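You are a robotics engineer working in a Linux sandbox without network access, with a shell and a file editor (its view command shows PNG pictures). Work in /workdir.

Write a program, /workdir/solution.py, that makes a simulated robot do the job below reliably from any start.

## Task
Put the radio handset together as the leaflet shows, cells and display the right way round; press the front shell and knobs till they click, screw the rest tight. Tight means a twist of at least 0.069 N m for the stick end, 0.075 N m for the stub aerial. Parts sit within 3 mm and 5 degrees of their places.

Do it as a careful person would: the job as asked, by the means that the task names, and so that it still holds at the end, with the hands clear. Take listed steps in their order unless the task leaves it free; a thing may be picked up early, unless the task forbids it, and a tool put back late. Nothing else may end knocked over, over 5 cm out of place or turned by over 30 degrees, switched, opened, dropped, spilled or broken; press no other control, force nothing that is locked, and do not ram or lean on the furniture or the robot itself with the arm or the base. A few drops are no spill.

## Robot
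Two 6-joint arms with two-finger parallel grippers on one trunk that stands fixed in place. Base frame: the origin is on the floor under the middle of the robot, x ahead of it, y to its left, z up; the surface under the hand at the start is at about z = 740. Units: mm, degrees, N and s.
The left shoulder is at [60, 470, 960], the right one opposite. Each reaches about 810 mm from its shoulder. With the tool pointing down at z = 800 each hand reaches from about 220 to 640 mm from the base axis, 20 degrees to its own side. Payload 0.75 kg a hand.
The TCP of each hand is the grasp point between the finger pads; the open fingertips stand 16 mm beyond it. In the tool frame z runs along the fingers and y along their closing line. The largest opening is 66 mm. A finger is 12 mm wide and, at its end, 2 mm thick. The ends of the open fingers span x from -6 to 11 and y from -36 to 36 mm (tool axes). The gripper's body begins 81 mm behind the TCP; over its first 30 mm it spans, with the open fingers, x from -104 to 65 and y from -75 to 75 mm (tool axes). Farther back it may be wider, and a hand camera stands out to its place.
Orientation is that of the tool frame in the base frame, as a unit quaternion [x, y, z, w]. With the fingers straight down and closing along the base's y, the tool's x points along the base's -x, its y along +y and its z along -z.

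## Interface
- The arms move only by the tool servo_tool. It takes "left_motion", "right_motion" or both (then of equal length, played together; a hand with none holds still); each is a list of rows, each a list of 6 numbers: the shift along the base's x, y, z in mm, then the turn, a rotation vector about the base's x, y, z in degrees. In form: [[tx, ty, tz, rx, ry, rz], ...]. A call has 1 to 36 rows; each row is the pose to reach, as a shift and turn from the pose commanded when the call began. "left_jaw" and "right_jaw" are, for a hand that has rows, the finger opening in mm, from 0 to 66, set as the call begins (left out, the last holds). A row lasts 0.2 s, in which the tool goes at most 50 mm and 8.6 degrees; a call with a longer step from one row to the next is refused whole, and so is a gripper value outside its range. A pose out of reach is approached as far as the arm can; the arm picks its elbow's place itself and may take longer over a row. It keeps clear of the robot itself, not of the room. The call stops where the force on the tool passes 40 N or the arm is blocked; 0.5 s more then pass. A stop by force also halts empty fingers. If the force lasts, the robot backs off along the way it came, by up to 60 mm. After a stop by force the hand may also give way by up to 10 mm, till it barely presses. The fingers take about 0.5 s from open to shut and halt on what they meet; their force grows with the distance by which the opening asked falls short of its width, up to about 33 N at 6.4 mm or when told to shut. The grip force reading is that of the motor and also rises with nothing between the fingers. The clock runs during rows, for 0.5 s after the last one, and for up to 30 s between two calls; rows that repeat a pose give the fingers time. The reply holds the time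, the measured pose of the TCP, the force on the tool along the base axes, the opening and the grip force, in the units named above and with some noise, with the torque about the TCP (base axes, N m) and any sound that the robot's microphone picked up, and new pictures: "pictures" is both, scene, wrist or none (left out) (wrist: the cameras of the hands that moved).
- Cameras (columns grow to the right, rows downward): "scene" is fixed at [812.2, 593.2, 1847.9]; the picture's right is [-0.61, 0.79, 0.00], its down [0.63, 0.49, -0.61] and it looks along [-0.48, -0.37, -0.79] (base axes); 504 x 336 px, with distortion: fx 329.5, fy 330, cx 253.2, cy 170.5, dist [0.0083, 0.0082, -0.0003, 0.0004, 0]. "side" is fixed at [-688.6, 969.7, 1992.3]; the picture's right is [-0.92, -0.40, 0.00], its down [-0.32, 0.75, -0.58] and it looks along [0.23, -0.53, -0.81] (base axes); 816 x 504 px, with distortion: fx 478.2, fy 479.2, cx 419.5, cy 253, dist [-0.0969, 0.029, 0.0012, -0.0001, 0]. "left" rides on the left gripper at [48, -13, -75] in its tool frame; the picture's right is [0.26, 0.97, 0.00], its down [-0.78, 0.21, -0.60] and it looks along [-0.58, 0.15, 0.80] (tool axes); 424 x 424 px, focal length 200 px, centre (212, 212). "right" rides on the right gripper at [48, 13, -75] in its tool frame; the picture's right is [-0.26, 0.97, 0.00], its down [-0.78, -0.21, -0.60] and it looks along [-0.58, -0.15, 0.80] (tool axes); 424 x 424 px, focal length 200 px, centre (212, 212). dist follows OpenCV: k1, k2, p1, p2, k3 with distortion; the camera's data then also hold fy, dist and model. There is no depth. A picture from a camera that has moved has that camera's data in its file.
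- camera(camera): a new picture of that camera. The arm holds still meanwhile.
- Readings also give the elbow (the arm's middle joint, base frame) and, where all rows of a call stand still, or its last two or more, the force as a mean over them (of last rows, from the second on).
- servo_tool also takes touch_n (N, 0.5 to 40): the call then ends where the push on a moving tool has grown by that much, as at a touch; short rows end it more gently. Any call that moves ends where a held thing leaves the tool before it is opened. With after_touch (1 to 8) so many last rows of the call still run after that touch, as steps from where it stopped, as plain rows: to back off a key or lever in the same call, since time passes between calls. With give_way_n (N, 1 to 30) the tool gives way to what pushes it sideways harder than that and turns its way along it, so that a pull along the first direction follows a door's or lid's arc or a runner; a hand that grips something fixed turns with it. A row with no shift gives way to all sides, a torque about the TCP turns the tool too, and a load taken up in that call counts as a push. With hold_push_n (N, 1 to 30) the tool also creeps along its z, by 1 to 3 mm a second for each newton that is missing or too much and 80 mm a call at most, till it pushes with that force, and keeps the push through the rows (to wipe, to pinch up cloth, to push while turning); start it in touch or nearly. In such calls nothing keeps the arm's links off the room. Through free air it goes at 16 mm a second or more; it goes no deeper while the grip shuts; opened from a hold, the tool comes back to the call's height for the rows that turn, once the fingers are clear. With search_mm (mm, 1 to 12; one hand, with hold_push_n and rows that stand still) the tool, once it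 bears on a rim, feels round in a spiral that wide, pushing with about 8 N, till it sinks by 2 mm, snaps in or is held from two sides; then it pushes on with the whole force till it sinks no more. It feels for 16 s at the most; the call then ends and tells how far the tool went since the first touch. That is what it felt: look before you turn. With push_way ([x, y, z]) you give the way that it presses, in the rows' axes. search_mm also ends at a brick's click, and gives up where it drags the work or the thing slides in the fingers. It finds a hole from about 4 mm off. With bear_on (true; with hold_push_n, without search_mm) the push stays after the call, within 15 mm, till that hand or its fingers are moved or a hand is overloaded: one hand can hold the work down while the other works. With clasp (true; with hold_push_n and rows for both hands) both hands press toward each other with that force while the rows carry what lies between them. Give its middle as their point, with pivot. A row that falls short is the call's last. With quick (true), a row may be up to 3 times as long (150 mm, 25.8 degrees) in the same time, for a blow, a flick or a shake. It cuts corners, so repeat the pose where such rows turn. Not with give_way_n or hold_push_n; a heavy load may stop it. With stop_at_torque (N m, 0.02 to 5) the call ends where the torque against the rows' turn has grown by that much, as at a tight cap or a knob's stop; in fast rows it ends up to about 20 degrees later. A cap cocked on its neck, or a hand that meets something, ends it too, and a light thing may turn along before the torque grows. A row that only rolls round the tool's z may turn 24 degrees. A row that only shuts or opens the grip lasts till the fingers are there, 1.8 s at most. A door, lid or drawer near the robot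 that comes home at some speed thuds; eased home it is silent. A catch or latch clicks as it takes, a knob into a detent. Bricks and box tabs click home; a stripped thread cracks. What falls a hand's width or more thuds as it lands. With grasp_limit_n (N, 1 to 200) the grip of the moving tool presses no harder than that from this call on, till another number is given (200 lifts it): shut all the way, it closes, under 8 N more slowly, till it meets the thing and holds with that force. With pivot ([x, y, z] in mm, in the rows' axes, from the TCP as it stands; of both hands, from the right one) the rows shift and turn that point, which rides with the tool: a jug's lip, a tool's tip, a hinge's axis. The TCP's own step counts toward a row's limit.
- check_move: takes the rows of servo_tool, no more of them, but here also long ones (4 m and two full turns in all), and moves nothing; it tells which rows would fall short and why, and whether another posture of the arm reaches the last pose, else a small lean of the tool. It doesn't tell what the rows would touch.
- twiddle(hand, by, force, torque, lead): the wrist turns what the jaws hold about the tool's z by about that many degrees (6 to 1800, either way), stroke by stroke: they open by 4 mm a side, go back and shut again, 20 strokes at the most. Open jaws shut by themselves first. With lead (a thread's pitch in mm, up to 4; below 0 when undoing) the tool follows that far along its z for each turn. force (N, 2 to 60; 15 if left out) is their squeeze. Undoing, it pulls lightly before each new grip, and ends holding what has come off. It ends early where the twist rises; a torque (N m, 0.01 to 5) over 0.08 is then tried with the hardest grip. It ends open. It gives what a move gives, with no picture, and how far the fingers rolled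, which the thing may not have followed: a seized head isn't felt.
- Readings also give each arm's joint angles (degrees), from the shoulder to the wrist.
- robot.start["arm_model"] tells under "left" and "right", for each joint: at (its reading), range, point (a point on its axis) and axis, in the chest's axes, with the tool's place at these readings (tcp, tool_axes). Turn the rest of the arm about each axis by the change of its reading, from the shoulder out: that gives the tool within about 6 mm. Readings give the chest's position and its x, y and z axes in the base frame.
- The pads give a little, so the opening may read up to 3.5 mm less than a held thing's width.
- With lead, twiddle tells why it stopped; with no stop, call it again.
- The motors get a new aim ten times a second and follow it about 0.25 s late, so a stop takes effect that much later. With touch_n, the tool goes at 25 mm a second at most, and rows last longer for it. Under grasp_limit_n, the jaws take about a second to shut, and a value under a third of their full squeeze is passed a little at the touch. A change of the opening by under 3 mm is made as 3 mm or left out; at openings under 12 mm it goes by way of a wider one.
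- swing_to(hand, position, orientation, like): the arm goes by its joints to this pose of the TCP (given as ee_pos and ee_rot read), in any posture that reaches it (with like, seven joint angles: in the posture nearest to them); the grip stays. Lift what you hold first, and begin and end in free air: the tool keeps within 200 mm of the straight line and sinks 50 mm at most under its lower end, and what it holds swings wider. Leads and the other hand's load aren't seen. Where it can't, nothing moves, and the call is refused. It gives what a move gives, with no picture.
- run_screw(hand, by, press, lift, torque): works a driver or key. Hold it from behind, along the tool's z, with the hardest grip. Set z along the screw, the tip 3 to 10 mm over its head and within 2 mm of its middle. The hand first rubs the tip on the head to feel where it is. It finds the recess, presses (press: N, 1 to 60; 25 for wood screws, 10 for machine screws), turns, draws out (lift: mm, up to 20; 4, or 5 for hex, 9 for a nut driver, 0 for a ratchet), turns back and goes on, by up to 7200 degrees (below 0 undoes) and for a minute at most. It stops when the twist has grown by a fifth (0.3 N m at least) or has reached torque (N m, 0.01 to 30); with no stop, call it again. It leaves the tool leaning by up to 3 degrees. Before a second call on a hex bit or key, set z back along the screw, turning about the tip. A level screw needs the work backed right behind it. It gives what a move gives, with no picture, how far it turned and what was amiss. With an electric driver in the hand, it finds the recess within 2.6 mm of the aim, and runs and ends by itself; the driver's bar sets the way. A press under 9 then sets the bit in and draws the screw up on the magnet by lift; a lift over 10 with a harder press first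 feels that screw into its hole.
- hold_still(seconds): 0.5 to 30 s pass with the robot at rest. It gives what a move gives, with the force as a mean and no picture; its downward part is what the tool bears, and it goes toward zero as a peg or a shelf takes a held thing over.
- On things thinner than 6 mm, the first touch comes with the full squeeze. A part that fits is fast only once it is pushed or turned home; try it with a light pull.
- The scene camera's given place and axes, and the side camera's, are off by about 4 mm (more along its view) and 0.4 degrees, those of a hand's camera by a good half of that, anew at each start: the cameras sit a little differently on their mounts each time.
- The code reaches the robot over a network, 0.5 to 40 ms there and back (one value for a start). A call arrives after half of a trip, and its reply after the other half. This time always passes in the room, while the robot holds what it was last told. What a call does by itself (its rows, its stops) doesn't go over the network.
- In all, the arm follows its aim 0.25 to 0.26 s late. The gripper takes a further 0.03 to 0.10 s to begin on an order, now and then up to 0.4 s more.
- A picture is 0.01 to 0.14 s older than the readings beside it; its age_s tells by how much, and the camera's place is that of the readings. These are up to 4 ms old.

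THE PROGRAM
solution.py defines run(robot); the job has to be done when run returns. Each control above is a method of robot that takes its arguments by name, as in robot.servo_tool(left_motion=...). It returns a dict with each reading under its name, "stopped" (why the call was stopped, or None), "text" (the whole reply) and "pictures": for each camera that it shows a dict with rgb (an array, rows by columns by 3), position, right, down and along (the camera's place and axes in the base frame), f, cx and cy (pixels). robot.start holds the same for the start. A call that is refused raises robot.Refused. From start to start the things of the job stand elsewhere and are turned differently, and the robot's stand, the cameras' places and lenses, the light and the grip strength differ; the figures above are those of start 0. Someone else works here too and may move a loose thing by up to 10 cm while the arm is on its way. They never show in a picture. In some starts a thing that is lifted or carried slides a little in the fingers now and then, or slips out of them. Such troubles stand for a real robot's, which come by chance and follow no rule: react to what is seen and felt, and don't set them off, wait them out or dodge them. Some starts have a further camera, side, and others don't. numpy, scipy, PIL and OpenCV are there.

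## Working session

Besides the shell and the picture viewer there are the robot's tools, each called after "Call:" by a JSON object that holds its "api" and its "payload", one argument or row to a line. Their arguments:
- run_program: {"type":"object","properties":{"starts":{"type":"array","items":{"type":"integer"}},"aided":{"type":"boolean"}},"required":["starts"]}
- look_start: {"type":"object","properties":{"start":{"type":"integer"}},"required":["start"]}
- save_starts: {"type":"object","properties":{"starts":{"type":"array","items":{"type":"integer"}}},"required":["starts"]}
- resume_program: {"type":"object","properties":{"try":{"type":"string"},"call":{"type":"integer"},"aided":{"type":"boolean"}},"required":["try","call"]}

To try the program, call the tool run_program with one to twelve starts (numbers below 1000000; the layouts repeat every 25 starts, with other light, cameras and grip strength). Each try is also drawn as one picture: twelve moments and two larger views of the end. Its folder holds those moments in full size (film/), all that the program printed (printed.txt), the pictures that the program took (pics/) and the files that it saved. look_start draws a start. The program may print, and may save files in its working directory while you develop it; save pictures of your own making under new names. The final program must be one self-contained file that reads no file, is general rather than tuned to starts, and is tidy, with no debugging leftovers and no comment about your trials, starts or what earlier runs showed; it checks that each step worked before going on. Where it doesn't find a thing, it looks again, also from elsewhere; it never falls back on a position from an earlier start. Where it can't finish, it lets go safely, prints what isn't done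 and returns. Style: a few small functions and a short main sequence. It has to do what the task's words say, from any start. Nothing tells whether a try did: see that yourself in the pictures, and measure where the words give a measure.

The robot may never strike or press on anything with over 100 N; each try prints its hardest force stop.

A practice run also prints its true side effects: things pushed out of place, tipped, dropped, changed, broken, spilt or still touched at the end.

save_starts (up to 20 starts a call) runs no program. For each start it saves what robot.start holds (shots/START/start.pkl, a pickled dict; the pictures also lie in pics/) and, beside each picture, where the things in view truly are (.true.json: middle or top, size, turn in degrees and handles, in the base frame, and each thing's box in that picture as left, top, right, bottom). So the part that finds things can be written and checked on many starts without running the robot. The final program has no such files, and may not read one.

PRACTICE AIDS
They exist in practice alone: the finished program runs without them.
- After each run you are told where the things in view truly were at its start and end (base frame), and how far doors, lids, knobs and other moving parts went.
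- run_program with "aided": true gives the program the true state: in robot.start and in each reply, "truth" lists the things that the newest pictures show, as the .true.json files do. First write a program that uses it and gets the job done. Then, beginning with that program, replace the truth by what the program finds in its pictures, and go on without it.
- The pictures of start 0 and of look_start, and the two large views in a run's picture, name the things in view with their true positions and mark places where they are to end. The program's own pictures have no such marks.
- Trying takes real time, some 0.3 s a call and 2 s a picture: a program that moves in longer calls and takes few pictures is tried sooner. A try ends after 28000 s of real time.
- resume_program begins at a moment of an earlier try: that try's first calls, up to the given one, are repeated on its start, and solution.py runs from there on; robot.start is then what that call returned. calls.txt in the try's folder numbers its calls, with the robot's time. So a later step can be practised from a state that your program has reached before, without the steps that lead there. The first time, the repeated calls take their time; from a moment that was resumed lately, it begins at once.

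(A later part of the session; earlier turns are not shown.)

```bash
cd /workdir && cat src/j_handling.py
```

```text
# ---------------------------------------------------------------- handling parts

STROKE, STEPS_PER_PART = 245, 20
TWIST_MARGIN = 0.08  # N m, for the wrist's friction and the noise of its reading


def load_points(part, held):
    """Points on the held part, which may droop in the fingers."""
    points = apply(held, np.vstack([part.kind.shape.corners, part.kind.shape.patches[0][::4]]))
    return points + np.outer(norm(points[:, :2]), 0.15 * Z)


def backed_off(tool, distance):
    """The tool moved upward in the plane of its pads."""
    return shifted(tool, distance * unit(Z - tool[2, 1] * tool[:3, 1]))


def hover(bench, arm, tool):
    """Goes to the lowest pose over the given one from which the wide-open gripper is clear of everything."""
    relief, poses = Relief(bench), raised(tool, np.arange(30, 150, 10))
    gaps = relief.gap(apply(poses, np.vstack([finger_points(WIDE_OPEN), BODY_POINTS])), 3)
    travel(bench, arm, arm.within_reach(poses[np.argmax(gaps > 8)]), relief, opening=WIDE_OPEN)
    arm.find_aim()


def approach(bench, part):
    """Plans the part's next leg and hovers over it, until a look from there bears the plan out."""
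    for _ in range(3):
        leg, before = plan(bench, part), part.frame
        hover(bench, leg.arm, part.frame @ leg.grip)
        part.frame = track(bench, part, leg.arm.look())
        if same_place(part.kind, before, part.frame, 6, 10):
            return leg
    raise Mishap('it does not stay in one place')


def straddle(part, leg):
    """Brings the open fingers down on either side of the part."""
    arm, tool = leg.arm, part.frame @ leg.grip
    top = apply(part.frame, part.kind.shape.corners)[:, 2].max()
    above = backed_off(tool, np.clip(top - apply(tool, FINGERTIP * Z[None])[0, 2], 5, 15) + 5)
    arm.grip(leg.opening)
    arm.move(above)
    arm.settle(above, 1.8)
    arm.move(tool, pace=5)
    arm.settle(tool, 1.5)


def check_grip(leg):
    if not max(1, leg.width - 4) < leg.arm.opening < leg.width + 1.5:
        raise Mishap(f'the fingers are {leg.arm.opening} mm apart')


def take_hold(part, leg):
    """Shuts the fingers, which centres the part between them."""
    arm = leg.arm
    arm.grip(0)
    miss = step_between(leg.grip, inv(part.frame) @ arm.tool)[:3]
    arm.held = inv(shifted(leg.grip, miss - leg.grip[:3, 1] * dot(miss, leg.grip[:3, 1])))
    arm.taken_at = arm.tool
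    check_grip(leg)


def lift(arm, height):
    """Rises in short steps until the arm has taken up the load, so that it cannot wedge it sideways."""
    start = arm.tool
    for _ in range(10):
        risen = arm.height_over(start)
        if risen > 5:
            return arm.move(backed_off(start, height), pace=5)
        arm.move(backed_off(start, risen + 7), pace=3, learn=0.2 if risen else 0)
    raise Mishap('it does not come up')


def carry(bench, part, arm, tool):
    travel(bench, arm, tool, Relief(bench, part), load_points(part, arm.held))


def withdraw(arm):
    arm.move(backed_off(arm.tool, 15), pace=5, learn=0)
    arm.move(arm.within_reach(raised(arm.tool, 20)))


def let_go(arm, opening):
    arm.grip(min(opening, WIDE_OPEN))
    arm.held = None
    withdraw(arm)


def put_down(bench, part, leg):
    """Sets the part down on a free spot."""
    arm, tool = leg.arm, leg.target @ inv(leg.arm.held)
    carry(bench, part, arm, raised(tool, 15))
    check_grip(leg)
    arm.move(raised(tool, -0.5), pace=3)
    part.frame = set_down(part.kind, levelled(part.kind, arm.tool @ arm.held), bench.floors(part.kind))
    part.seated = leg.final
    let_go(arm, leg.opening)
    if part is bench.shell:
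        seek_handset(bench)


def touch_stud(arm, home, entry):
    """Brings the held part down on its stud beside the hole, and tells how much sooner than expected they meet."""
    beside = raised(home @ pose(5 * Y), entry)
    arm.move(raised(beside, 7), pace=4)
    arm.settle(raised(beside, 7), 1.2)
    for height in np.arange(2, -9, -2.5):
        before = arm.height_over(beside)
        arm.move(raised(beside, height), pace=2, learn=0)
        if (excess := arm.height_over(beside)) > max(before - 1, height + 1.5):
            arm.move(raised(beside, excess + 5), pace=3, learn=0)
            return excess
    raise Mishap('the stud is not there')


def aim_at_seat(bench, part, arm, gripped):
    """Looks at the held part and its seat, and gives the tool's pose with the part seated.

    How far the part is from the camera shows poorly. A stud is short, so there it is found by touch.
    """
    view = arm.look()
    arm.held = track_in_hand(part, view, gripped)
    if part.kind is not FRONT:
        track_handset(bench, view, [(part.kind.shape, view.tool @ arm.held)])
    if part.kind in ON_STUDS:
        excess = touch_stud(arm, bench.seat_of(part) @ inv(arm.held), part.entry)
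        sight = (arm.held - arm.mount())[:3, 3] * (1, 0, 1)
        arm.held = shifted(arm.held, excess * sight / sight[2])
    return bench.seat_of(part) @ inv(arm.held)


def sinks_in(part, arm, home):
    """Lowers the held part into the mouth of its seat and on to the bottom; on a pocket's rim it feels for the way."""
    on_stud = part.kind in ON_STUDS
    arm.move(raised(home, part.entry + 3), pace=4)
    arm.settle(raised(home, part.entry + 3), 0.7)
    arm.move(raised(home, part.entry - 4.5), pace=2, learn=0)
    if arm.height_over(home) > part.entry - (2 if on_stud else 2.5) and (on_stud or not arm.feel_round(3)):
        return False
    if arm.height_over(home) > 1.5 or on_stud:
        arm.move(raised(arm.tool, -arm.height_over(home) - 1 - 1.5 * on_stud), pace=3, learn=0)
    return abs(arm.height_over(home)) < (1.7 if on_stud else 5.5)


def insert(bench, part, leg):
    """Puts the held part into its seat and leaves it there."""
    arm, gripped = leg.arm, leg.arm.held
    part.leg, arm.clicked = leg, False
    carry(bench, part, arm, raised(bench.seat_of(part) @ inv(arm.held), part.entry + 16))
    for _ in range(6):
        check_grip(leg)
        home = aim_at_seat(bench, part, arm, gripped)
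        if sinks_in(part, arm, home):
            part.frame, part.seated = bench.seat_of(part), True
            let_go(arm, leg.opening)
            return check_seat(bench, part)
        lift(arm, part.entry + 20 - arm.height_over(home))
        arm.find_aim()
    raise Mishap('it does not go into its seat')


def look_at_seat(bench, part):
    """A view of the handset from over the part's seat."""
    hover(bench, part.leg.arm, raised(bench.seat_of(part) @ part.leg.grip, 25))
    view = part.leg.arm.look()
    track_handset(bench, view, [])
    return view


def check_seat(bench, part):
    view = look_at_seat(bench, part)
    if not part.fast and shows_seated(bench, part, view) < 1:
        part.seated = False
        raise Mishap('it is not in its seat')


def press_home(part, leg):
    """Pushes harder and harder until the part clicks."""
    arm = leg.arm
    take_hold(part, leg)
    start = arm.tool
    for force in (5, 10, 15, 20, 25, 30, 35, 42):
        with contextlib.suppress(Mishap):
            arm.bear_down(raised(start, arm.height_over(start) - 0.5), force)
        if arm.clicked:
            return arm.relax()
    raise Mishap('it does not click')


def tighten(arm, torque):
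    """Turns on in small steps, and tells whether the twist reaches the torque."""
    for _ in range(12):
        arm.roll(arm.rolled + 2.5)
        if arm.twist > torque:
            return True
    return False


def screw_home(part, leg):
    """Turns the part stroke by stroke under a light push, until the twist is well over what it needs."""
    arm = leg.arm
    start = arm.tool @ about(Z, -arm.rolled - STROKE / 2)
    for _ in range(12):
        arm.relax()
        arm.grip(leg.opening)
        arm.roll(-STROKE / 2)
        arm.settle(shifted(start, (arm.tool - start)[:3, 3] * (1, 1, 0)), 2)
        take_hold(part, leg)
        arm.bear_down(arm.tool, 6)
        try:
            arm.roll(STROKE / 2, stop_at_torque=0.06)
        except Mishap:
            if tighten(arm, part.torque + TWIST_MARGIN):
                return arm.relax()
    raise Mishap('it does not get tight')


def fasten(bench, part):
    """Presses or screws home a part that sits loose on its seat."""
    hover(bench, part.leg.arm, part.frame @ part.leg.grip)
    straddle(part, part.leg)
    (press_home if part.fixing == PRESS else screw_home)(part, part.leg)
    part.frame, part.fast = raised(part.frame, -part.travel), True
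    let_go(part.leg.arm, part.leg.opening)
    check_seat(bench, part)


def move_on(bench, part):
    """Takes a loose part over one leg of its way to its seat."""
    if part.frame is None:
        raise Mishap('it is not in sight')
    if part.kind is STICK_END:
        check_hole(bench, part)
    if part.kind is FRONT and (leg := plan(bench, part)).final:
        part.leg = leg
        look_at_seat(bench, part)
    leg = approach(bench, part)
    straddle(part, leg)
    take_hold(part, leg)
    lift(leg.arm, 20)
    check_grip(leg)
    (insert if leg.final and part is not bench.shell else put_down)(bench, part, leg)


# ---------------------------------------------------------------- the job

def free_hands(bench, part):
    """Lets go of the part, after taking it back to where it came from if it is off the ground."""
    for arm in bench.arms:
        if arm.held is not None:
            if arm.opening > 1 and not part.seated and norm(step_between(arm.tool, arm.taken_at)[:3]) > 5:
                carry(bench, part, arm, raised(arm.taken_at, 15))
                arm.move(arm.taken_at, pace=3)
            if not part.seated:
                part.frame = arm.tool @ arm.held
            arm.relax()
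            let_go(arm, arm.opening + 8)
        elif arm.tool[2, 3] < MAT_TOP + 80:
            withdraw(arm)


def recover(bench, part):
    """After a mishap, frees the hands and finds the handset and the part again."""
    free_hands(bench, part)
    seek_handset(bench)
    if part is not bench.shell:
        (check_seat if part.seated else seek)(bench, part)
    part.in_doubt = False


def is_done(part):
    return part.seated and (part.fast or part.fixing == SET)


def at_hand(part):
    return part.frame is None or min(norm((part.frame[:3, 3] - shoulder(side))[:2]) for side in SIGNS) < 700


def work_on(bench, parts, until):
    """Works on the first of the parts that has not got so far until all have, starting afresh after each mishap."""
    while part := next((part for part in parts if part.in_doubt or not until(part)), None):
        part.steps += 1
        if part.steps > STEPS_PER_PART:
            with contextlib.suppress(Mishap):
                free_hands(bench, part)
            raise Mishap(f'gave up on the {part.kind.name}')
        try:
            (recover if part.in_doubt else fasten if part.seated else move_on)(bench, part)
        except Mishap as mishap:
            print(f'{part.kind.name}: {mishap}'.split(';')[0])
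            part.in_doubt, part.mishaps = True, part.mishaps + 1


def run(robot):
    bench = Bench(robot)
    inner = [part for part in bench.parts if part.fixing == SET]
    try:
        views = survey(bench)
        get_bearings(bench, views)
        take_stock(bench, views)
        mark_clutter(bench)
        work_on(bench, bench.parts, until=at_hand)
        work_on(bench, [bench.shell] + inner, until=is_done)
        look_over(bench, inner)
        work_on(bench, bench.parts, until=is_done)
        print('The handset is put together.')
    except Mishap as mishap:
        print(f'Stopped: {mishap}. Not done:', ', '.join(part.kind.name for part in bench.parts if not is_done(part)))
    for arm in bench.arms:
        with contextlib.suppress(Mishap):
            park(bench, arm)
```

```bash
cd /workdir && cat src/h_planning.py src/g_bench.py
```

```text
# ---------------------------------------------------------------- planning

Grips = collections.namedtuple('Grips', 'poses widths openings fine sort costs')
Leg = collections.namedtuple('Leg', 'cost arm grip width opening target final')
STEEPEST, TURN_COST, STOPOVER_COST = 66, 10, 20


def tilt(tools):
    return np.degrees(np.arccos(np.clip(-tools[..., 2, 2], -1, 1)))


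def tool_at(points, azimuth, lean=0, roll=0):
    """A tool that points down, leaning so that it reaches out along the azimuth."""
    return pose(points) @ about(Z, azimuth) @ about(Y, 180 - lean) @ about(Z, roll)


def azimuth(vectors):
    return np.degrees(np.arctan2(vectors[..., 1], vectors[..., 0]))


def some(grips, which):
    return Grips(*(values[which] for values in grips))


def all_grips(part):
    """Tool poses in the part's frame. Grips of one sort differ only in ways that do not matter once it is lifted."""
    rows = np.array([(*point, *turn, width, index, k * (len(hold) < ROUND), lean, depth, gap)
                     for index, hold in enumerate(part.kind.holds) for k, (point, turn, width) in enumerate(hold)
                     for lean, depth, gap in itertools.product(range(-180, 180, 5), (4, 2), (5, 3))])
    widths, index, side, lean, depth, gap = rows[:, 6:].T
    across = np.where((part.fixing == SCREW) & (lean == 0), 0.5, PAD_MIDDLE)
    poses = pose(rows[:, :3], rows[:, 3:6]) @ about(Y, 180 - lean) @ pose(np.c_[-across, 0 * lean, depth - FINGERTIP])
    upward = (levelled(part.kind, part.frame) @ poses)[:, 2, :2]
    sort = np.unique(np.c_[index, side, (30 * upward).round()], axis=0, return_inverse=True)[1].ravel()
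    costs = np.where(abs(upward[:, 1]) < 0.45, (4 - depth) / 4 + (5 - gap) / 2 + index / 4, np.inf)
    return Grips(poses, widths, widths + 2 * gap, index == 0, sort, costs)


def awkwardness(arm, tools):
    """The cost of a tool pose and of the way up from it."""
    strain = np.maximum(arm.strain(tools), arm.strain(raised(tools, 25)))
    return np.where(tilt(tools) < STEEPEST, strain + (tilt(tools) / 25) ** 2, np.inf)


def usable_grips(arm, part, relief):
    """The cheapest grip of each sort with which the arm can take the part where it lies; mishaps shuffle them."""
    def self_contact(grips):
        points = apply(grips.poses, finger_points(grips.openings))
        return np.interp([part.kind.shape.distance(each).min() for each in points], (0.5, 2), (3, 0), np.inf)

    grips = all_grips(part)
    grips.costs[:] += np.random.default_rng(part.mishaps).random(grips.sort.max() + 1)[grips.sort] * part.mishaps
    for cost in (lambda grips: awkwardness(arm, part.frame @ grips.poses),
                 lambda grips: relief.crowding(part.frame @ grips.poses, grips.openings), self_contact):
        grips.costs[:] += cost(grips)
        grips = some(grips, np.argsort(grips.costs)[:(grips.costs < np.inf).sum()])
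    return some(grips, np.unique(grips.sort, return_index=True)[1])


def cheapest_leg(arm, grips, targets, costs, relief, final, prospect=None):
    """targets and costs have a row for each grip. What is dear to compute is computed only where it can matter."""
    tools = targets @ grips.poses[:, None]
    costs = costs + grips.costs[:, None] + awkwardness(arm, tools)
    best = Leg(np.inf, *[None] * 6)
    for chunk in np.array_split(np.argsort(costs, axis=None)[:4000], 20):
        g, t = np.unravel_index(chunk, costs.shape)
        if len(chunk) == 0 or costs[g[0], t[0]] >= best.cost:
            break
        totals = costs[g, t] + relief.crowding(tools[g, t], grips.openings[g]) + (prospect(g, t) if prospect else 0)
        g, t = g[totals.argmin()], t[totals.argmin()]
        if totals.min() < best.cost:
            best = Leg(totals.min(), arm, grips.poses[g], grips.widths[g], grips.openings[g], targets[g, t], final)
    return best


def seating(bench, part, arm, grips, relief):
    seats = alike_poses(part.kind, bench.shell.frame @ part.seat)
    tilts = tilt(alike_poses(part.kind, part.seat) @ grips.poses[:, None])
    camera_outside = dot((seats @ grips.poses[:, None])[..., :3, 0], seats[0, :3, 3] - bench.shell.frame[:3, 3]) / 60
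    costs = np.where(grips.fine[:, None] & (tilts < (16 if part.fixing == SET else 1)), tilts / 5, np.inf)
    costs += np.maximum(0, camera_outside + 0.5)
    return cheapest_leg(arm, grips, np.broadcast_to(seats, costs.shape + (4, 4)), costs, relief, True)


def stopover(bench, part, arm, grips, relief, turn, short):
    """A leg to a free spot, on which the part may be turned by a quarter about the fingers' closing line.

    It is let go short of level by so many halves of the angle at which it would topple, and falls the rest.
    """
    kind, level = part.kind, levelled(part.kind, part.frame)
    lean = short * min(20, np.degrees(np.arctan2(min(kind.size[:2]), np.ptp(kind.shape.corners[:, 2]))) / 2)
    lines = (level @ grips.poses)[:, :3, 1]
    square = about(Z, 90 - azimuth(lines)) @ level
    useful = part.uprightness(about(Y, turn) @ square) >= part.uprightness(level) + abs(turn) / 180 - 0.1
    useful &= tilt(about(Y, turn - lean) @ square @ grips.poses) < STEEPEST
    grips, square = some(grips, useful), square[useful]
    x, y, _ = bench.mat[:3, 3]
    spots = np.array(list(itertools.product(np.arange(x - 170, x + 70, 20), np.arange(y - 200, y + 440, 20), [0])))
    rest = about(Y, turn) @ about(Z, 90 - azimuth(lines[:1])) @ level
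    radius = norm((apply(rest, kind.shape.corners) - middle_of(kind, rest)[:, None])[..., :2]).max(initial=0)
    spots = spots[(relief.room[cells(spots)] > radius + 4) & (norm((spots - shoulder(arm.side))[:, :2]) < 720)]
    spots, yaws = np.repeat(spots, 12, 0), np.tile(np.arange(0, 360, 30), len(spots))
    places = pose(spots + np.outer(ground(bench.floors(kind), spots), Z), np.outer(yaws, Z))
    released, rests = (centred(kind, about(Y, angle) @ square, 0) for angle in (turn - lean, turn))
    released, rests = (raised(frames, -lowest(kind, frames)) for frames in (released, rests))
    standing = (part.uprightness(rests) > 0.9)[:, None]
    costs = (TURN_COST if turn else STOPOVER_COST + 6 * abs(short)) + np.maximum(0, 2 - (relief.room[cells(spots)] - radius) / 15)
    costs = costs + np.maximum(0, norm((spots - shoulder(bench.left.side))[:, :2]) - 540) / np.where(standing, 12, 50)
    costs += (spots[:, 0] < x - 150) + 3 * (norm((spots - middle_of(kind, part.frame))[:, :2]) < 30) * (turn == 0)

    def prospect(g, t):
        return turning_cost(bench, kind, places[t] @ rests[g], relief) * (abs(rests[g, 2, 2]) < 0.5) * ~standing[g, 0]

    return cheapest_leg(arm, grips, places @ released[:, None], costs, relief, False, prospect)


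def turning_cost(bench, kind, frames, relief):
    """How hard it will be to stand a part up that lies in each of the frames."""
    tools = np.array([tool_at(middle_of(kind, frames) + 2 * Z, azimuth(-frames[:, :3, 2]), lean, roll)
                      for lean, roll in ((36, 0), (42, 180))]) @ pose((-PAD_MIDDLE, 0, 2 - FINGERTIP))
    costs = np.minimum(*(arm.strain(tools) for arm in bench.arms))
    costs += np.maximum(0, 15 - relief.gap(apply(tools, BODY_POINTS[::3]))) / 3
    return np.minimum(10, costs.min(0))


def work_site(bench, arm, grips, relief):
    """A leg that takes the back shell to free table where the arm can work on it pointing straight down."""
    x, y, _ = bench.mat[:3, 3]
    places = np.array(list(itertools.product(np.arange(x - 120, x + 100, 10), np.arange(y + 400, y + 640, 10),
                                             [TABLE_TOP], [0], [0], range(0, 360, 15))))
    sites = pose(places[:, :3], places[:, 3:])
    footprint = np.array(list(itertools.product(np.linspace(-70, 70, 15), np.linspace(-90, 90, 19), [0])) + [(95, 0, 0)])
    room = relief.room[cells(apply(sites, footprint))].min(-1)
    seats = apply(sites, np.array([part.seat[:3, 3] for part in bench.parts]))
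    radii = norm((seats - shoulder(arm.side))[..., :2])
    costs = np.where(room > 6, 60 / (room + 1), np.inf) + (np.maximum(0, abs(radii - 370).max(-1) - 90) / 40) ** 2
    costs += np.maximum(0, x - 130 - seats[..., 0].min(-1)) / 20
    best = np.argsort(costs)[:600]
    return cheapest_leg(arm, grips, np.broadcast_to(sites[best], (len(grips.poses), 600, 4, 4)), costs[best], relief, True)


def possible_legs(bench, part, relief, tight):
    """The cheapest legs of several kinds; tight is the relief among which the part is taken."""
    grips = usable_grips(bench.left, part, tight)
    if part is bench.shell:
        return [work_site(bench, bench.left, grips, relief)]
    legs = [seating(bench, part, bench.left, grips, relief)]
    if legs[0].cost > STOPOVER_COST:
        for arm, grips in ((bench.left, grips), (bench.right, usable_grips(bench.right, part, tight))):
            for turn, short, least in ((90, 1, TURN_COST), (-90, -1, TURN_COST), (0, 0, STOPOVER_COST),
                                       (0, 1, STOPOVER_COST + 8), (0, -1, STOPOVER_COST + 8)):
                if len(grips.poses) and min(leg.cost for leg in legs) > least:
                    legs.append(stopover(bench, part, arm, grips, relief, turn, short))
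    return legs


def plan(bench, part):
    """The cheapest next leg of the part's way to its seat."""
    if part.kind.repeats == ROUND and abs(part.frame[2, 2]) < 0.9:
        part.frame = part.frame @ about(Z, azimuth(part.frame[2]))
    relief = Relief(bench, part)
    for shrink in (0, 3, 6):
        leg = min(possible_legs(bench, part, relief, Relief(bench, part, shrink)), key=lambda leg: leg.cost)
        if leg.cost < np.inf:
            return leg
    bench.doubted.append(middle_of(part.kind, part.frame))
    raise Mishap('no way to take it')


# ---------------------------------------------------------------- the bench

GRID_CORNER, GRID_SIZE = np.array([100, -760]), np.array([840, 1680])
MARGINS, MARGIN_COSTS = (0, 1.5, 3, 6, 12), np.array([np.inf, 10, 3, 1, 0.3])
FINGER_POINTS = np.vstack([FINGER.points[::2], FINGER.patches[0][::4], FINGER.corners])
BODY_POINTS = GRIPPER_BODY.patches[0][GRIPPER_BODY.patches[1][:, 2] > -0.5]
PARTS_AREA = np.array([(-196, -450), (210, 450)])
TRUNK = box(ANY, (372, 2000), (0, 838))
SET, PRESS, SCREW = range(3)
ON_STUDS = KNOB, STICK_END, AERIAL


class Part:
    """A part and its seat in the back shell's frame.

    From where it first meets the handset it slips in by entry, and is then pressed or screwed down by travel.
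    """

    def __init__(self, kind, seat, entry, fixing=SET, travel=0, torque=None):
        self.kind, self.seat, self.entry = kind, seat, entry
        self.fixing, self.travel, self.torque = fixing, travel, torque
        self.frame, self.leg, self.steps, self.mishaps = None, None, 0, 0
        self.seated, self.fast, self.in_doubt = False, False, False

    def uprightness(self, frames):
        """1 where the part is the same way up as in its seat, -1 where it is upside down."""
        return (frames[..., 2, :3] @ alike_poses(self.kind, self.seat)[:, 2, :3].T).max(-1)


def leaflet():
    """The parts in the order of assembly."""
    return ([Part(RADIO, pose((22, 0, FLOOR)), 7)]
            + [Part(CELL, pose((-45, y + 32.5, FLOOR + 9), 90 * X), 14) for y in (47, -47)]
            + [Part(DISPLAY, pose((-14, 0, FLOOR)), 9)]
            + [Part(kind, pose((54, y, FLOOR)), 10) for kind, y in zip(TOGGLES, (74, 50, -50, -74))]
            + [Part(POT, pose((54, y, FLOOR)), 10) for y in (22, -22)]
            + [Part(kind, pose((8, y, FLOOR)), 8) for kind, y in zip(GIMBALS, (52, -52))]
            + [Part(FRONT, pose((0, 0, 12)), 20, PRESS, 1)]
            + [Part(KNOB, pose((54, y, 36.5)), 5.8, PRESS, 1) for y in (22, -22)]
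            + [Part(STICK_END, pose((8, y, 46.5)), 3.8, SCREW, 2.8, 0.069) for y in (52, -52)]
            + [Part(AERIAL, pose((86, 0, 27.3)), 5, SCREW, 2.7, 0.075)])


class Bench:
    """All that is known of the arms, the mat and the parts."""

    def __init__(self, robot):
        self.arms = self.right, self.left = Arm(robot, 'right'), Arm(robot, 'left')
        self.right.other, self.left.other = self.left, self.right
        self.shell, self.parts = Part(BACK, UPRIGHT, 0), leaflet()
        self.mat, self.backdrop, self.surveys, self.doubted = None, None, 0, []
        self.clutter = np.zeros(GRID_SIZE, bool)

    def things(self, without=None):
        return [(part.kind.shape, part.frame) for part in [self.shell] + self.parts
                if part is not without and part.frame is not None]

    def outer_shell(self):
        return next((part for part in self.parts if part.kind is FRONT and part.seated), self.shell)

    def floors(self, kind):
        """What a kind of part may lie on, besides the table."""
        closed = self.outer_shell().kind is FRONT and kind in ON_STUDS
        return [(self.mat, MAT_SIZE)] + [(raised(self.outer_shell().frame, PLATE), FRONT.size[:2])] * closed

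    def seat_of(self, part):
        """Where the part sits once it is put in, turned the way that its last leg brings it."""
        seat = raised(self.shell.frame @ part.seat, part.travel * (not part.fast))
        return nearest_alike(part.kind, seat, part.leg.target)

    def over_handset(self, point):
        return (abs(apply(inv(self.shell.frame), point[None])[0, :2] - (12, 0)) < (82, 90)).all()

    def shift_handset(self, frame):
        for part in self.parts:
            if part.seated:
                part.frame = frame @ inv(self.shell.frame) @ part.frame
        self.shell.frame = frame


def cells(points):
    return tuple(np.clip((points[..., k] + 0.5 - GRID_CORNER[k]).astype(np.int32), 0, GRID_SIZE[k] - 1) for k in (0, 1))


def stamp(heights, solids, frame):
    for _, corners in solids:
        world = apply(frame, corners)
        outline = cv2.convexHull(np.stack(cells(world)[::-1], -1))
        x, y, width, height = cv2.boundingRect(outline)
        patch = heights[y:y + height, x:x + width]
        np.maximum(patch, cv2.fillConvexPoly(np.zeros_like(patch), outline - (x, y), world[:, 2].max()), out=patch)


def backdrop(bench, views):
    """The heights of the table, the mat and the clutter round it, which is wherever no view sees bare table."""
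    layers = np.array([0, 15, 35, 60, 90, 130])
    corner = bench.mat[:2, 3] + (TABLE_EDGE + 10, -600)
    votes = Votes(views, corner, corner + (520, 1340), layers)
    clear = (votes.bare > 0.25) | (votes.counts == 0) & (layers >= 35)
    clutter = np.zeros(GRID_SIZE, np.float32)
    clutter[cells(votes.spots[:, :, 0])] = TABLE_TOP + np.where(clear, layers, 200).min(-1)
    heights, known = np.full(GRID_SIZE, TABLE_TOP, np.float32), np.zeros(GRID_SIZE, np.float32)
    stamp(heights, [box(ANY, MAT_SIZE, (-1, 0))] + NEST + PINS, bench.mat)
    stamp(heights, [TRUNK], UPRIGHT)
    for shape, frame in bench.things():
        stamp(known, shape.solids, frame)
    explained = (grown(known, 16) > 0) | (grown(heights, 8) > TABLE_TOP)
    return np.maximum(heights, cv2.dilate(clutter * ~explained, np.ones((5, 5))))


def mark_clutter(bench):
    """Notes what stands round the parts' area, so that none of it is ever taken for a part."""
    bench.clutter = grown(bench.backdrop, 12) > TABLE_TOP
    rows, columns = cells(bench.mat[:2, 3] + PARTS_AREA)
    bench.clutter[slice(*rows), slice(*columns)] = False


def finger_points(openings):
    """Points on both fingers in the tool's frame, for each opening."""
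    points = FINGER_POINTS + np.multiply.outer(openings, Y / 2)[..., None, :]
    return np.concatenate([points, points * (1, -1, 1)], -2)


class Relief:
    """The heights of everything but one part, on a grid of 1 mm; shrink lets the fingers brush past things."""

    def __init__(self, bench, without=None, shrink=0):
        heights = bench.backdrop.copy()
        for shape, frame in bench.things(without):
            stamp(heights, shape.solids, frame)
        self.heights = -grown(-heights, shrink)
        self.grown = [grown(self.heights, margin) for margin in MARGINS]
        level = grown(self.heights, 1) == -grown(-self.heights, 1)
        level &= np.isin(self.heights, (TABLE_TOP, MAT_TOP))
        level[:cells(bench.mat[:3, 3] + X * TABLE_EDGE)[0]] = False
        self.room = cv2.distanceTransform(level.astype(np.uint8), cv2.DIST_L2, 5)

    def gap(self, points, margin=-1):
        """How far the lowest of the points lies above what is under or near it."""
        return (points[..., 2] - self.grown[margin][cells(points)]).min(-1)

    def crowding(self, tools, openings):
        """A cost for each tool pose that grows as things come near the gripper, and is infinite where it hits."""
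        fingers, body = apply(tools, finger_points(openings)), self.gap(apply(tools, BODY_POINTS), 3)
        under = cells(fingers)
        gaps = np.stack([(fingers[..., 2] - heights[under]).min(-1) for heights in self.grown], -1)
        cost = np.where(gaps < 1, MARGIN_COSTS, 0).max(-1) + np.maximum(0, 2.5 - gaps[..., 0]) / 2
        return np.where(body < 2, np.inf, cost + 3 * np.maximum(0, 1 - body / 20) ** 2)
```

```bash
cd /workdir && cat src/i_watching.py src/b_models.py
```

```text
# ---------------------------------------------------------------- moving about and looking

# Where the right arm looks from (the left mirrors it): position, azimuth off its own line, lean and roll.
SURVEY = [(400, -400, 930, 0, 0, 0), (380, -400, 920, -60, 20, -150), (580, -130, 940, 0, 30, -150),
          (470, -90, 920, 0, 10, 20), (350, -340, 960, 90, 10, 100), (510, -70, 940, 60, 30, 160),
          (500, -80, 940, -60, 30, 150), (550, -260, 940, -90, 30, 160), (480, -370, 940, -60, 30, 140),
          (600, -360, 920, -60, 30, 150)]
SURVEY_OF_SITE = [(450, -620, 980, 0, 10, 120), (330, -560, 1000, 0, 0, 0)]
CLEAREST_FIRST = [FRONT, *GIMBALS, CELL, DISPLAY, RADIO, AERIAL, *TOGGLES, KNOB, POT, STICK_END]
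HANDSET_BULK = Shape([box(GREY, (150, 190), (0, 18))] + SHELL_SOLIDS[-3:], 10)
NO_LOAD, PINCH = np.empty((0, 3)), np.array([PAD_MIDDLE, 0, FINGERTIP - 4])
IN_HAND = np.array([0.5, 0.5, 0.6, 1, 1, 0.5])


def parked(arm):
    return tool_at((300, -470 * arm.side, 1000), 0)


def travel(bench, arm, target, relief, load=NO_LOAD, **options):
    """Goes to the target just over everything on the way; load is points in the tool's frame."""
    if abs(arm.other.tool[1, 3]) < 380:
        travel(bench, arm.other, parked(arm.other), relief)
    points = np.vstack([finger_points(max(arm.opening, options.get('opening', 0))), BODY_POINTS, load])
    for level in min(arm.tool[2, 3], target[2, 3]) + np.arange(0, 260, 10):
        ends = [end if end[2, 3] >= level else arm.within_reach(raised(end, level - end[2, 3]))
                for end in (arm.tool, target)]
        across = np.linspace(*arm.joints_for(np.array(ends)), 40)
        if relief.gap(apply(arm.true_pose(across), points)).min() > 15:
            break
    steps = step_between(*forward(arm.side, np.array([across[:-1], across[1:]])))
    count = int(max(norm(steps[:, :3]).sum() / (24 if len(load) else 36), norm(steps[:, 3:]).sum() / 6)) + 2
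    arm.follow(np.vstack([arm.line(arm.tool, ends[0], 20), np.linspace(across[0], across[-1], count)[1:],
                          arm.line(ends[1], target, 20)]), learn=0, **options)


def park(bench, arm):
    if bench.backdrop is not None:
        travel(bench, arm, parked(arm), Relief(bench))
    arm.swing(parked(arm))


def survey(bench):
    """Pictures of the whole bench from both hands, each time from somewhat different places."""
    views, aside = [], 25 * np.sin(2 * bench.surveys)
    bench.surveys += 1
    for arm in bench.arms:
        park(bench, arm)
    for arm in bench.arms:
        for x, y, z, off, lean, roll in SURVEY + SURVEY_OF_SITE * (arm is bench.left):
            point = np.array([x - abs(aside), (y + aside) * arm.side, z])
            with contextlib.suppress(Mishap):
                arm.swing(tool_at(point, azimuth(point - shoulder(arm.side)) + off * arm.side, lean, roll * arm.side))
            views.append(arm.look(shade=0))
        arm.swing(parked(arm))
    return views


def get_bearings(bench, views):
    """Finds the mat, and calibrates the arms and their cameras against it."""
    for arm in bench.arms:
        balance_white(arm, views)
    for view in views:
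        view.develop()
    bench.mat = find_mat(views)
    for reaches in ((70, 50, 35, 24, 16, 10), (10, 6, 4, 3, 2, 2, 2)):
        for arm in bench.arms:
            calibrate(arm, [view for view in views if view.arm is arm], bench.mat, reaches)
        drift = np.mean([arm.errors[12:15] for arm in bench.arms], 0) * (1, 1, 0)
        bench.mat = shifted(bench.mat, -drift)
        for arm in bench.arms:
            arm.errors[12:15] -= drift
        for view in views:
            view.locate()
    bench.shell.frame = bench.mat


def take_stock(bench, views):
    """Finds all loose parts, and the clutter round them."""
    loose = [part for part in bench.parts if not part.seated]
    votes = Votes(views, *bench.mat[:2, 3] + PARTS_AREA + [(0, 0), (0, 170 * bench.shell.seated)])
    taken = [(HANDSET_BULK, bench.shell.frame)] + [(part.kind.shape, part.frame) for part in bench.parts if part.seated]
    for kind in CLEAREST_FIRST:
        parts = [part for part in loose if part.kind is kind]
        frames = [frame for frame, _ in find(bench, kind, len(parts), votes, taken)] if parts else []
        taken += [(kind.shape, frame) for frame in frames]
        for part, frame in itertools.zip_longest(parts, frames):
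            part.frame = frame
    bench.backdrop = backdrop(bench, views)


def viewpoints(arm, point, distance, relief, slant):
    """Tool poses from which the arm's camera has the point well in sight, at most so far from the vertical."""
    way = azimuth(point - shoulder(arm.side))
    tools = np.array([tool_at((0, 0, 0), way + off, lean, roll)
                      for off, lean in [(0, 0)] + list(itertools.product(range(-90, 91, 45), (15, 30, 45)))
                      for roll in range(-180, 180, 30)])
    sight = apply(tools @ arm.mount(), distance * unit(np.array([[0, -0.35, 1]])))[:, 0]
    steep = unit(sight - (tools @ arm.mount())[:, :3, 3])[:, 2] < -np.cos(np.radians(slant))
    tools = shifted(tools, point - sight)
    tools = tools[steep & (awkwardness(arm, tools) < 4)]
    return tools[relief.gap(apply(tools, np.vstack([finger_points(WIDE_OPEN), BODY_POINTS]))) > 15]


def look_around(bench, point, distance, count, shade=HAND_SHADE):
    """Views of a point from different sides."""
    relief, views = Relief(bench), []
    for slant in (45, 70):
        arm, tools = max(((arm, viewpoints(arm, point, distance, relief, slant)) for arm in bench.arms),
                         key=lambda choice: len(choice[1]))
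        if len(tools) >= 3 * count:
            break
    else:
        raise Mishap('no way to look at it')
    eyes = (tools @ arm.mount())[:, :3, 3]
    for _ in range(min(count, len(tools))):
        apart = np.min([norm(eyes - view.camera[:3, 3]) for view in views] + [np.full(len(eyes), distance)], 0)
        best = np.argmax(apart - abs(arm.joints_for(tools) - arm.joints).max(-1) / 4)
        travel(bench, arm, tools[best], relief, opening=WIDE_OPEN)
        views.append(arm.look(shade))
    return views


def same_place(kind, before, after, distance, angle):
    return (norm(middle_of(kind, after) - middle_of(kind, before)) < distance
            and norm(step_between(before, nearest_alike(kind, after, before))[3:]) < angle)


def track(bench, part, view):
    """A loose part's pose from a close view of where it should be; the ground tells how far off a small one is."""
    kind, middle, floors = part.kind, middle_of(part.kind, part.frame), bench.floors(part.kind)
    others = nearby(bench.things(part), middle, kind.shape.radius + 40)
    frames = np.array([snapped(view, kind.shape, frame, middle, (1, 0.35), others)
                       for frame in (part.frame, set_down(kind, levelled(kind, part.frame), floors))])
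    if part is not bench.shell and bench.over_handset(middle):
        frame, good = frames[0], quality([view], kind.shape, frames[:1], others)[0]
    else:
        frame, good = best_pose(kind, [view], frames, floors, others, 5)
        sight, gap = middle_of(kind, frame) - view.camera[:3, 3], ground_gap(kind, frame, floors)
        if kind.size[0] < 30 and abs(gap) < 12 and unit(sight)[2] < -0.6:
            frame = shifted(frame, -gap * sight / sight[2])
    if good < SEEN - 0.06:
        bench.doubted.append(middle)
        raise Mishap('it is not where it was')
    return nearest_alike(kind, frame, part.frame)


def track_handset(bench, view, others):
    """Updates the handset's pose from a close view."""
    seen = bench.outer_shell()
    others = others + [(part.kind.shape, part.frame) for part in bench.parts if part.seated and part is not seen]
    shape = seen.kind.shape
    for steps in ((1, 0.4), (2.2, 1, 0.4)):
        frame = snapped(view, shape, seen.frame, view.tool[:3, 3], steps, others)
        (frame,), ((shown, edges),), _ = fit([view], shape, frame[None], SLIDING, (3, 2, 2), others)
        if shown > 0.53 * (edges + 20):
            return bench.shift_handset(frame @ inv(seen.frame) @ bench.shell.frame)
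    raise Mishap('the handset is not where it was')


def track_in_hand(part, view, held):
    """The part's pose in the tool's frame, from a view of it between the fingers, down which it may have slid."""
    moves = lattice(np.arange(-5, 5.1, 0.5), (-0.6, 0, 0.6), np.arange(-3, 10.1, 0.5), 0, range(-4, 5, 2), 0)
    x, y, z, _, turn, _ = moves.T
    surprise = (x / 2) ** 2 + (y / 0.6) ** 2 + (turn / 2) ** 2 + np.minimum((z / 1.2) ** 2, 4 + ((z - 4) / 3) ** 2)
    frames = view.tool @ nudged_about(PINCH, held, moves)
    frame = frames[np.argmax(sharpness(view, part.kind.shape, view.tool @ held, frames) - 0.007 * surprise)]
    return inv(view.tool) @ fit([view], part.kind.shape, frame[None], IN_HAND, (3, 2, 2))[0][0]


def shows_seated(bench, part, view):
    """1 if the view shows the part in its seat, -1 if it shows it beside or above it, and else 0."""
    kind, seat, others = part.kind, bench.seat_of(part), bench.things(part)
    frame = snapped(view, kind.shape, seat, middle_of(kind, seat), (1, 0.35), others)
    if quality([view], kind.shape, frame[None], others)[0] < 0.35:
        return 0
    return 1 if same_place(kind, seat, frame, 2.2, 5) else -1


def seat_votes(bench, parts, views):
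    """For each part, how many more of the views show it in its seat than out of it."""
    votes = np.zeros(len(parts))
    for view in views:
        with contextlib.suppress(Mishap):
            track_handset(bench, view, [])
            votes += [shows_seated(bench, part, view) for part in parts]
    return votes


def look_over(bench, parts):
    """Looks whether the parts are all still in their seats."""
    for part, votes in zip(parts, seat_votes(bench, parts, look_around(bench, bench.shell.frame[:3, 3], 200, 3))):
        part.in_doubt = votes < 1


def search(bench, kind, frame, views, taken):
    """The pose of a thing that the views show at the frame or round it, or None."""
    point = middle_of(kind, frame)
    votes = Votes(views, point - 150, point + 150)
    frame, good = best_pose(kind, views, frame[None], bench.floors(kind), nearby(taken, point, 100), 10)
    found = [(frame, good * credibility(bench, votes, kind, frame))]
    if found[0][1] < SEEN + 0.2:
        found += find(bench, kind, 1, votes, taken)
    frame, good = max(found, key=lambda item: item[1])
    if good < SEEN:
        raise Mishap(f'the {kind.name} is not in sight')
    return frame


def seek_nearby(bench, part):
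    """Looks for a part round the place where it was last."""
    point = middle_of(part.kind, part.frame)
    views = look_around(bench, np.r_[point[:2], MAT_TOP], 230, 5, shade=0.3)
    if part.leg and bench.over_handset(point) and seat_votes(bench, [part], views)[0] >= 2:
        part.frame, part.seated = bench.seat_of(part), True
    else:
        part.frame = search(bench, part.kind, part.frame, views, bench.things(part))


def seek(bench, part):
    """Looks for a part nearby, and then all over the bench."""
    if part.frame is not None:
        with contextlib.suppress(Mishap):
            return seek_nearby(bench, part)
    take_stock(bench, survey(bench))
    if part.frame is None:
        raise Mishap('it is not in sight')


def seek_handset(bench):
    """Looks whether the handset is in its place, and else all round it."""
    with contextlib.suppress(Mishap):
        return track_handset(bench, look_around(bench, bench.shell.frame[:3, 3], 200, 1)[0], [])
    outer = bench.outer_shell()
    parts = [outer] + ([part for part in bench.parts if part.seated] if outer is bench.shell else [bench.shell])
    solids = [(colour, apply(part.seat, corners)) for part in parts for colour, corners in part.kind.shape.solids]
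    views = look_around(bench, bench.shell.frame[:3, 3], 300, 5, shade=0.3)
    bench.shift_handset(search(bench, Kind('handset', solids, 1, [UPRIGHT], [], 5), bench.shell.frame, views, []))


def check_hole(bench, part):
    """Looks aslant at one end of a stick end, and turns its pose over if the hole proves to be at the top."""
    relief, middle, axis = Relief(bench), middle_of(part.kind, part.frame), part.frame[:3, 2]

    def cost(choice):
        arm, tool = choice
        return abs(abs(dot(unit((tool @ arm.mount())[:3, 3] - middle), axis)) - 0.77) + awkwardness(arm, tool) / 15

    choices = [(arm, tool) for arm in bench.arms for tool in viewpoints(arm, middle, 140, relief, 70)]
    if not choices:
        return
    arm, tool = min(choices, key=cost)
    travel(bench, arm, tool, relief, opening=WIDE_OPEN)
    view = arm.look()
    frame = track(bench, part, view)
    eye = view.camera[:3, 3] - middle
    face = frame @ pose(Z * part.kind.size[2] * (dot(eye, frame[:3, 2]) > 0))
    inner, outer = (view.sample(view.pixels(apply(face, rod(ANY, width, [0])[1]))[0])[:, 0] for width in (3, 10))
    if (np.median(outer) - inner.min() > 0.3) == (dot(eye, axis) > 0):
        part.frame = centred(part.kind, part.frame @ UPSIDE_DOWN, middle)


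# ---------------------------------------------------------------- models

# Each colour is one or two boxes in the space of tones: brightness, red over green, green over blue.
COLOURS = dict(any=[((0, 9), (-9, 9), (-9, 9))],
               mat=[((4.2, 5.6), (-0.24, -0.08), (0.08, 0.22))],
               wood=[((4.4, 5.6), (0.12, 0.26), (0.2, 0.36)), ((5.35, 9), (0, 0.2), (0.2, 0.32))],
               black=[((0, 4.2), (-0.1, 0.15), (-0.04, 0.2)), ((0, 4.6), (-0.03, 0.07), (-0.05, 0.08))],
               grey=[((0, 9), (-0.04, 0.07), (-0.05, 0.08))],
               white=[((4.7, 9), (-0.03, 0.1), (-0.04, 0.13))],
               screen=[((4.8, 9), (-0.07, 0.02), (0.08, 0.22)), ((5.45, 9), (-0.05, 0.02), (0, 0.2))],
               red=[((0, 9), (0.5, 2), (0, 0.33))],
               orange=[((4.6, 9), (0.33, 0.7), (0.22, 0.48))],
               yellow=[((0, 9), (0.05, 0.35), (0.47, 2))],
               green=[((0, 9), (-1, -0.15), (0.33, 0.62))],
               teal=[((0, 4.45), (-1, -0.02), (0, 0.22)), ((0, 5.3), (-1, -0.27), (-0.01, 0.1))],
               sky=[((4.7, 9), (-0.33, -0.17), (-0.16, -0.05))],
               blue=[((0, 5.2), (-1, -0.12), (-1, -0.2))],
               purple=[((0, 9), (0.08, 0.45), (-1, -0.15))],
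               lilac=[((0, 9), (-0.02, 0.12), (-0.14, 0.08))])
COLOUR_RANGES = np.array([(boxes[0], boxes[-1]) for boxes in COLOURS.values()], np.float32)
(ANY, GREEN_MAT, WOOD, BLACK, GREY, WHITE, SCREEN, RED, ORANGE, YELLOW, GREEN, TEAL, SKY, BLUE, PURPLE,
 LILAC) = range(len(COLOURS))
SIGNS = (1, -1)
ROUND = 24


def loft(colour, *levels):
    """A solid through rectangles, each given by its x range, y range and height."""
    return colour, np.array([(x, y, z) for xs, ys, z in levels for x in xs for y in ys])


FINGER = Shape([loft(BLACK, ((-1.6, 8.3), (0, 1.8), 15.8), ((-16, 16.4), (3.9, 19.8), -25)),
                loft(BLACK, ((-16, 16.4), (3.9, 19.8), -25), ((-26, 23), (6, 27), -50)),
                loft(BLACK, ((8, 22), (6, 24), -38), ((8, 29), (7, 24), -48), ((-26, 29), (7, 24), -81))], 3)
FINGERTIP, PAD_MIDDLE, WIDE_OPEN = 15.8, 3.3, 66
GRIPPER_BODY = Shape([box(BLACK, (64, 156), (-120, -78)), box(BLACK, (44, 56), (-110, -70), (48, 0)),
                      box(BLACK, (80, 60), (-135, -89), (-68, 0)), box(BLACK, (80, 90), (-230, -120))], 5)


def finger_poses(tool, opening):
    return [tool @ np.diag([1, sign, 1, 1]) @ pose((0, opening / 2, 0)) for sign in SIGNS]


def frame_walls(size, wall, heights, at=(0, 0), colour=GREY):
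    """Four walls round an opening of the given size."""
    return [box(colour, np.where(axis, wall, np.add(size, 2 * wall)), heights, at + sign * axis * np.add(size, wall) / 2)
            for axis in np.eye(2) for sign in SIGNS]


FLOOR = 4.0
POCKETS = [((15.2, 15.2), 14, (54, sign * y)) for sign in SIGNS for y in (22, 50, 74)] + \
          [((51.2, 51.2), 12, (8, sign * 52)) for sign in SIGNS] + \
          [((25.2, 33.2), 11, (22, 0)), ((29.2, 41.2), 13, (-14, 0))]
SHELL_SOLIDS = (
    [box(GREY, (138, 178), (0, FLOOR))] + frame_walls((134, 174), 3, (0, 12))
    + [wall for size, top, at in POCKETS for wall in frame_walls(size, 2, (FLOOR, top), at)]
    + [box(GREY, (9.5, 1.6), (FLOOR, 18), (-45, y)) for y in (-81, -13, 13, 81)]
    + [box(GREY, (2.2, 6), (FLOOR, 15), (x, y)) for x in (-34, -56) for y in (-71, -23, 23, 71)]
    + [box(GREY, (3.5, 4), (FLOOR, 19), (x, sign * y)) for sign in SIGNS
       for x, y in ((65, 35), (-65, 8), (18, 85), (-30, 85))]
    + [box(ANY, (3.2, 12.2), (FLOOR, 4.3), (-45, y)) for y in (-59, -35, 35, 59)]
    + [box(ANY, (12.2, 3.2), (FLOOR, 4.3), (-45, y)) for y in (-59, 35)]
    + [box(GREY, (24.5, 17.5), (0, 12), (82.3, 0)), rod(ANY, 9.2, (12, 27.3), (86, 0), 6),
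       rod(ANY, (6, 6, 3.6), (27.3, 34, 35.2), (86, 0), 12)])
NEST = [box(GREY, (5.3, 28), (0, 6), (a * 73.5, b * 49)) for a in SIGNS for b in SIGNS] + \
       [box(GREY, (108, 5.3), (0, 6), (0, sign * 93.5)) for sign in SIGNS]
PINS = [rod(GREY, 4.5, (0, 8), at, 6) for at in [(-115, 28), (-115, -28), (-100, -240), (-100, -287), (35, -290)]
        + list(itertools.product((-84, -106), (149, 197, 245, 293)))]
MAT_SIZE, TABLE_EDGE = np.array([300, 650]), -200
MAT = Shape([box(GREEN_MAT, MAT_SIZE - 9.4, (-0.05, 0))], 6)
MAT_WITH_SHELL = Shape(MAT.solids + NEST + SHELL_SOLIDS, 5)
UPRIGHT, UPSIDE_DOWN = np.eye(4), about(X, 180)
ON_SIDE = [about(Y, 90) @ about(Z, turn) for turn in (0, 90, 180, 270)]


def by_sides(point, along_x, along_y):
    """A hold: the ways to pinch a point, each with the turn that brings y onto the closing line, and the width."""
    return [(point, 90 * k * Z, width) for k, width in enumerate((along_y, along_x) * 2) if width]


def by_round(height, width):
    return [(height * Z, turn * Z, width) for turn in np.arange(ROUND) * 360 / ROUND]


def by_ends(length):
    return [(length / 2 * Z, 90 * sign * X, length) for sign in SIGNS]


class Kind:
    """A kind of part.

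    Its first solid is its body. repeats tells how often a full turn about z brings it onto itself, and rests how it
    can lie. Its first hold is the one by which it goes into its seat.
    """

    def __init__(self, name, solids, repeats, rests, holds, spacing=2.0):
        self.name, self.repeats, self.rests, self.holds = name, repeats, np.array(rests), holds
        self.shape = Shape(solids, spacing)
        self.colour, corners = solids[0]
        self.middle, self.size = corners.mean(0), np.ptp(corners, axis=0)
        self.body = Shape([solid for solid in solids if solid[0] == self.colour], 1.5 * spacing)
        self.body.sharp[:] = False


def toggle(name, colour):
    solids = [box(colour, (13.5, 13.5), (0, 26.3)), rod(ANY, 6.2, (26.3, 33)),
              rod(colour, (3, 4.9, 2.5), (33, 45.8, 47.3), sides=8)]
    return Kind(name + ' toggle', solids, 4, [UPRIGHT, ON_SIDE[0]], [by_sides(20 * Z, 14, 14), by_ends(47)])


def gimbal(name, colour):
    solids = [box(colour, (49, 49), (0, 24.6)), rod(ANY, 39.7, (24.6, 27), sides=20), rod(GREY, 26.7, (26, 27.2)),
              rod(ANY, 6.6, (27, 42), sides=8), rod(ANY, (3.6, 3.6, 2), (42, 48.5, 49.5), sides=8)]
    return Kind(name + ' gimbal', solids, 4, [UPRIGHT, ON_SIDE[0]], [by_sides(19 * Z, 50, 50), by_round(38, 7)], 3)


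BACK = Kind('back shell', SHELL_SOLIDS, 1, [UPRIGHT],
            [by_sides((-68.5, y, z), 3, None) for z in (10, 11, 12, 13) for y in (35, 47, 56)], 3)
RADIO = Kind('radio module', [box(PURPLE, (23.4, 31.6), (0, 17)), box(LILAC, (17.5, 22.3), (17, 19.2))],
             2, [UPRIGHT, UPSIDE_DOWN] + ON_SIDE[:2], [by_sides(z * Z, 24, 32) for z in (14, 9)] + [by_ends(19)])
CELL = Kind('cell', [rod(SKY, 18, (0, 53)), rod(RED, 18, (53, 65))], ROUND, [ON_SIDE[0], UPRIGHT],
            [by_round(z, 18) for z in (32.5, 15, 50)], 3)
DISPLAY = Kind('display', [box(BLACK, (27.4, 39.2), (0, 26.8)), box(SCREEN, (17.4, 34.2), (26, 27.1), (2.9, 0)),
                           box(ORANGE, (4.6, 34.6), (26, 27.1), (-10.5, 0))],
               1, [UPRIGHT, UPSIDE_DOWN] + ON_SIDE, [by_sides(z * Z, 28, 40) for z in (19, 13)] + [by_ends(27)], 3)
TOGGLES = [toggle('red', RED), toggle('yellow', YELLOW), toggle('green', GREEN), toggle('white', WHITE)]
POT = Kind('potentiometer', [box(TEAL, (13.5, 13.5), (0, 20.4)), box(ANY, (13.5, 13.5), (20.4, 26.1)),
                             box(WHITE, (12.5, 12.5), (26, 26.3)), rod(ANY, 7.5, (26.3, 32.2), sides=12),
                             rod(ANY, (4.9, 4.9, 2.5), (32, 38.3, 39.3), sides=8)],
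           4, [UPRIGHT, ON_SIDE[0]], [by_sides(20 * Z, 14, 14), by_ends(39)])
GIMBALS = [gimbal('red', RED), gimbal('blue', BLUE)]
PLATE = 24.0
FRONT = Kind('front shell', [box(WHITE, (140, 180), (0, PLATE)), box(ANY, (22, 11.5), (PLATE, 38.3), (18, 0)),
                             box(ANY, (25, 36.5), (PLATE - 1, PLATE + 0.1), (-14, 0))]
             + [rod(ANY, width, (PLATE - 1, PLATE + 0.1), (x, sign * y), sides) for sign in SIGNS
                for width, x, y, sides in ((42, 8, 52, 24), (9, 54, 22, 8), (9, 54, 50, 8), (9, 54, 74, 8))],
             1, [UPRIGHT], [by_sides((18, 0, z), 22, 12) for z in (31, 34)], 4)
KNOB = Kind('knob', [rod(BLACK, 15.6, (0, 14)), rod(WHITE, 11.3, (13, 14.3))],
            ROUND, [UPRIGHT, UPSIDE_DOWN, ON_SIDE[0]], [by_round(8, 16), by_ends(14)])
STICK_END = Kind('stick end', [rod(YELLOW, (13.4, 13.4, 11.9), (0, 16.8, 17.8)), rod(ANY, 4.5, (-0.1, 1), sides=8)],
                 ROUND, [UPRIGHT, UPSIDE_DOWN, ON_SIDE[0]], [by_round(9.5, 14), by_ends(18)], 1.5)
AERIAL = Kind('aerial', [rod(BLACK, (11.6, 8.3, 5), (18, 79.6, 81.2)), rod(BLACK, 14.4, (0, 18))],
              ROUND, [UPRIGHT, ON_SIDE[0] @ about(Y, 2)], [by_round(13, 15), by_round(35, 11)], 3)
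```

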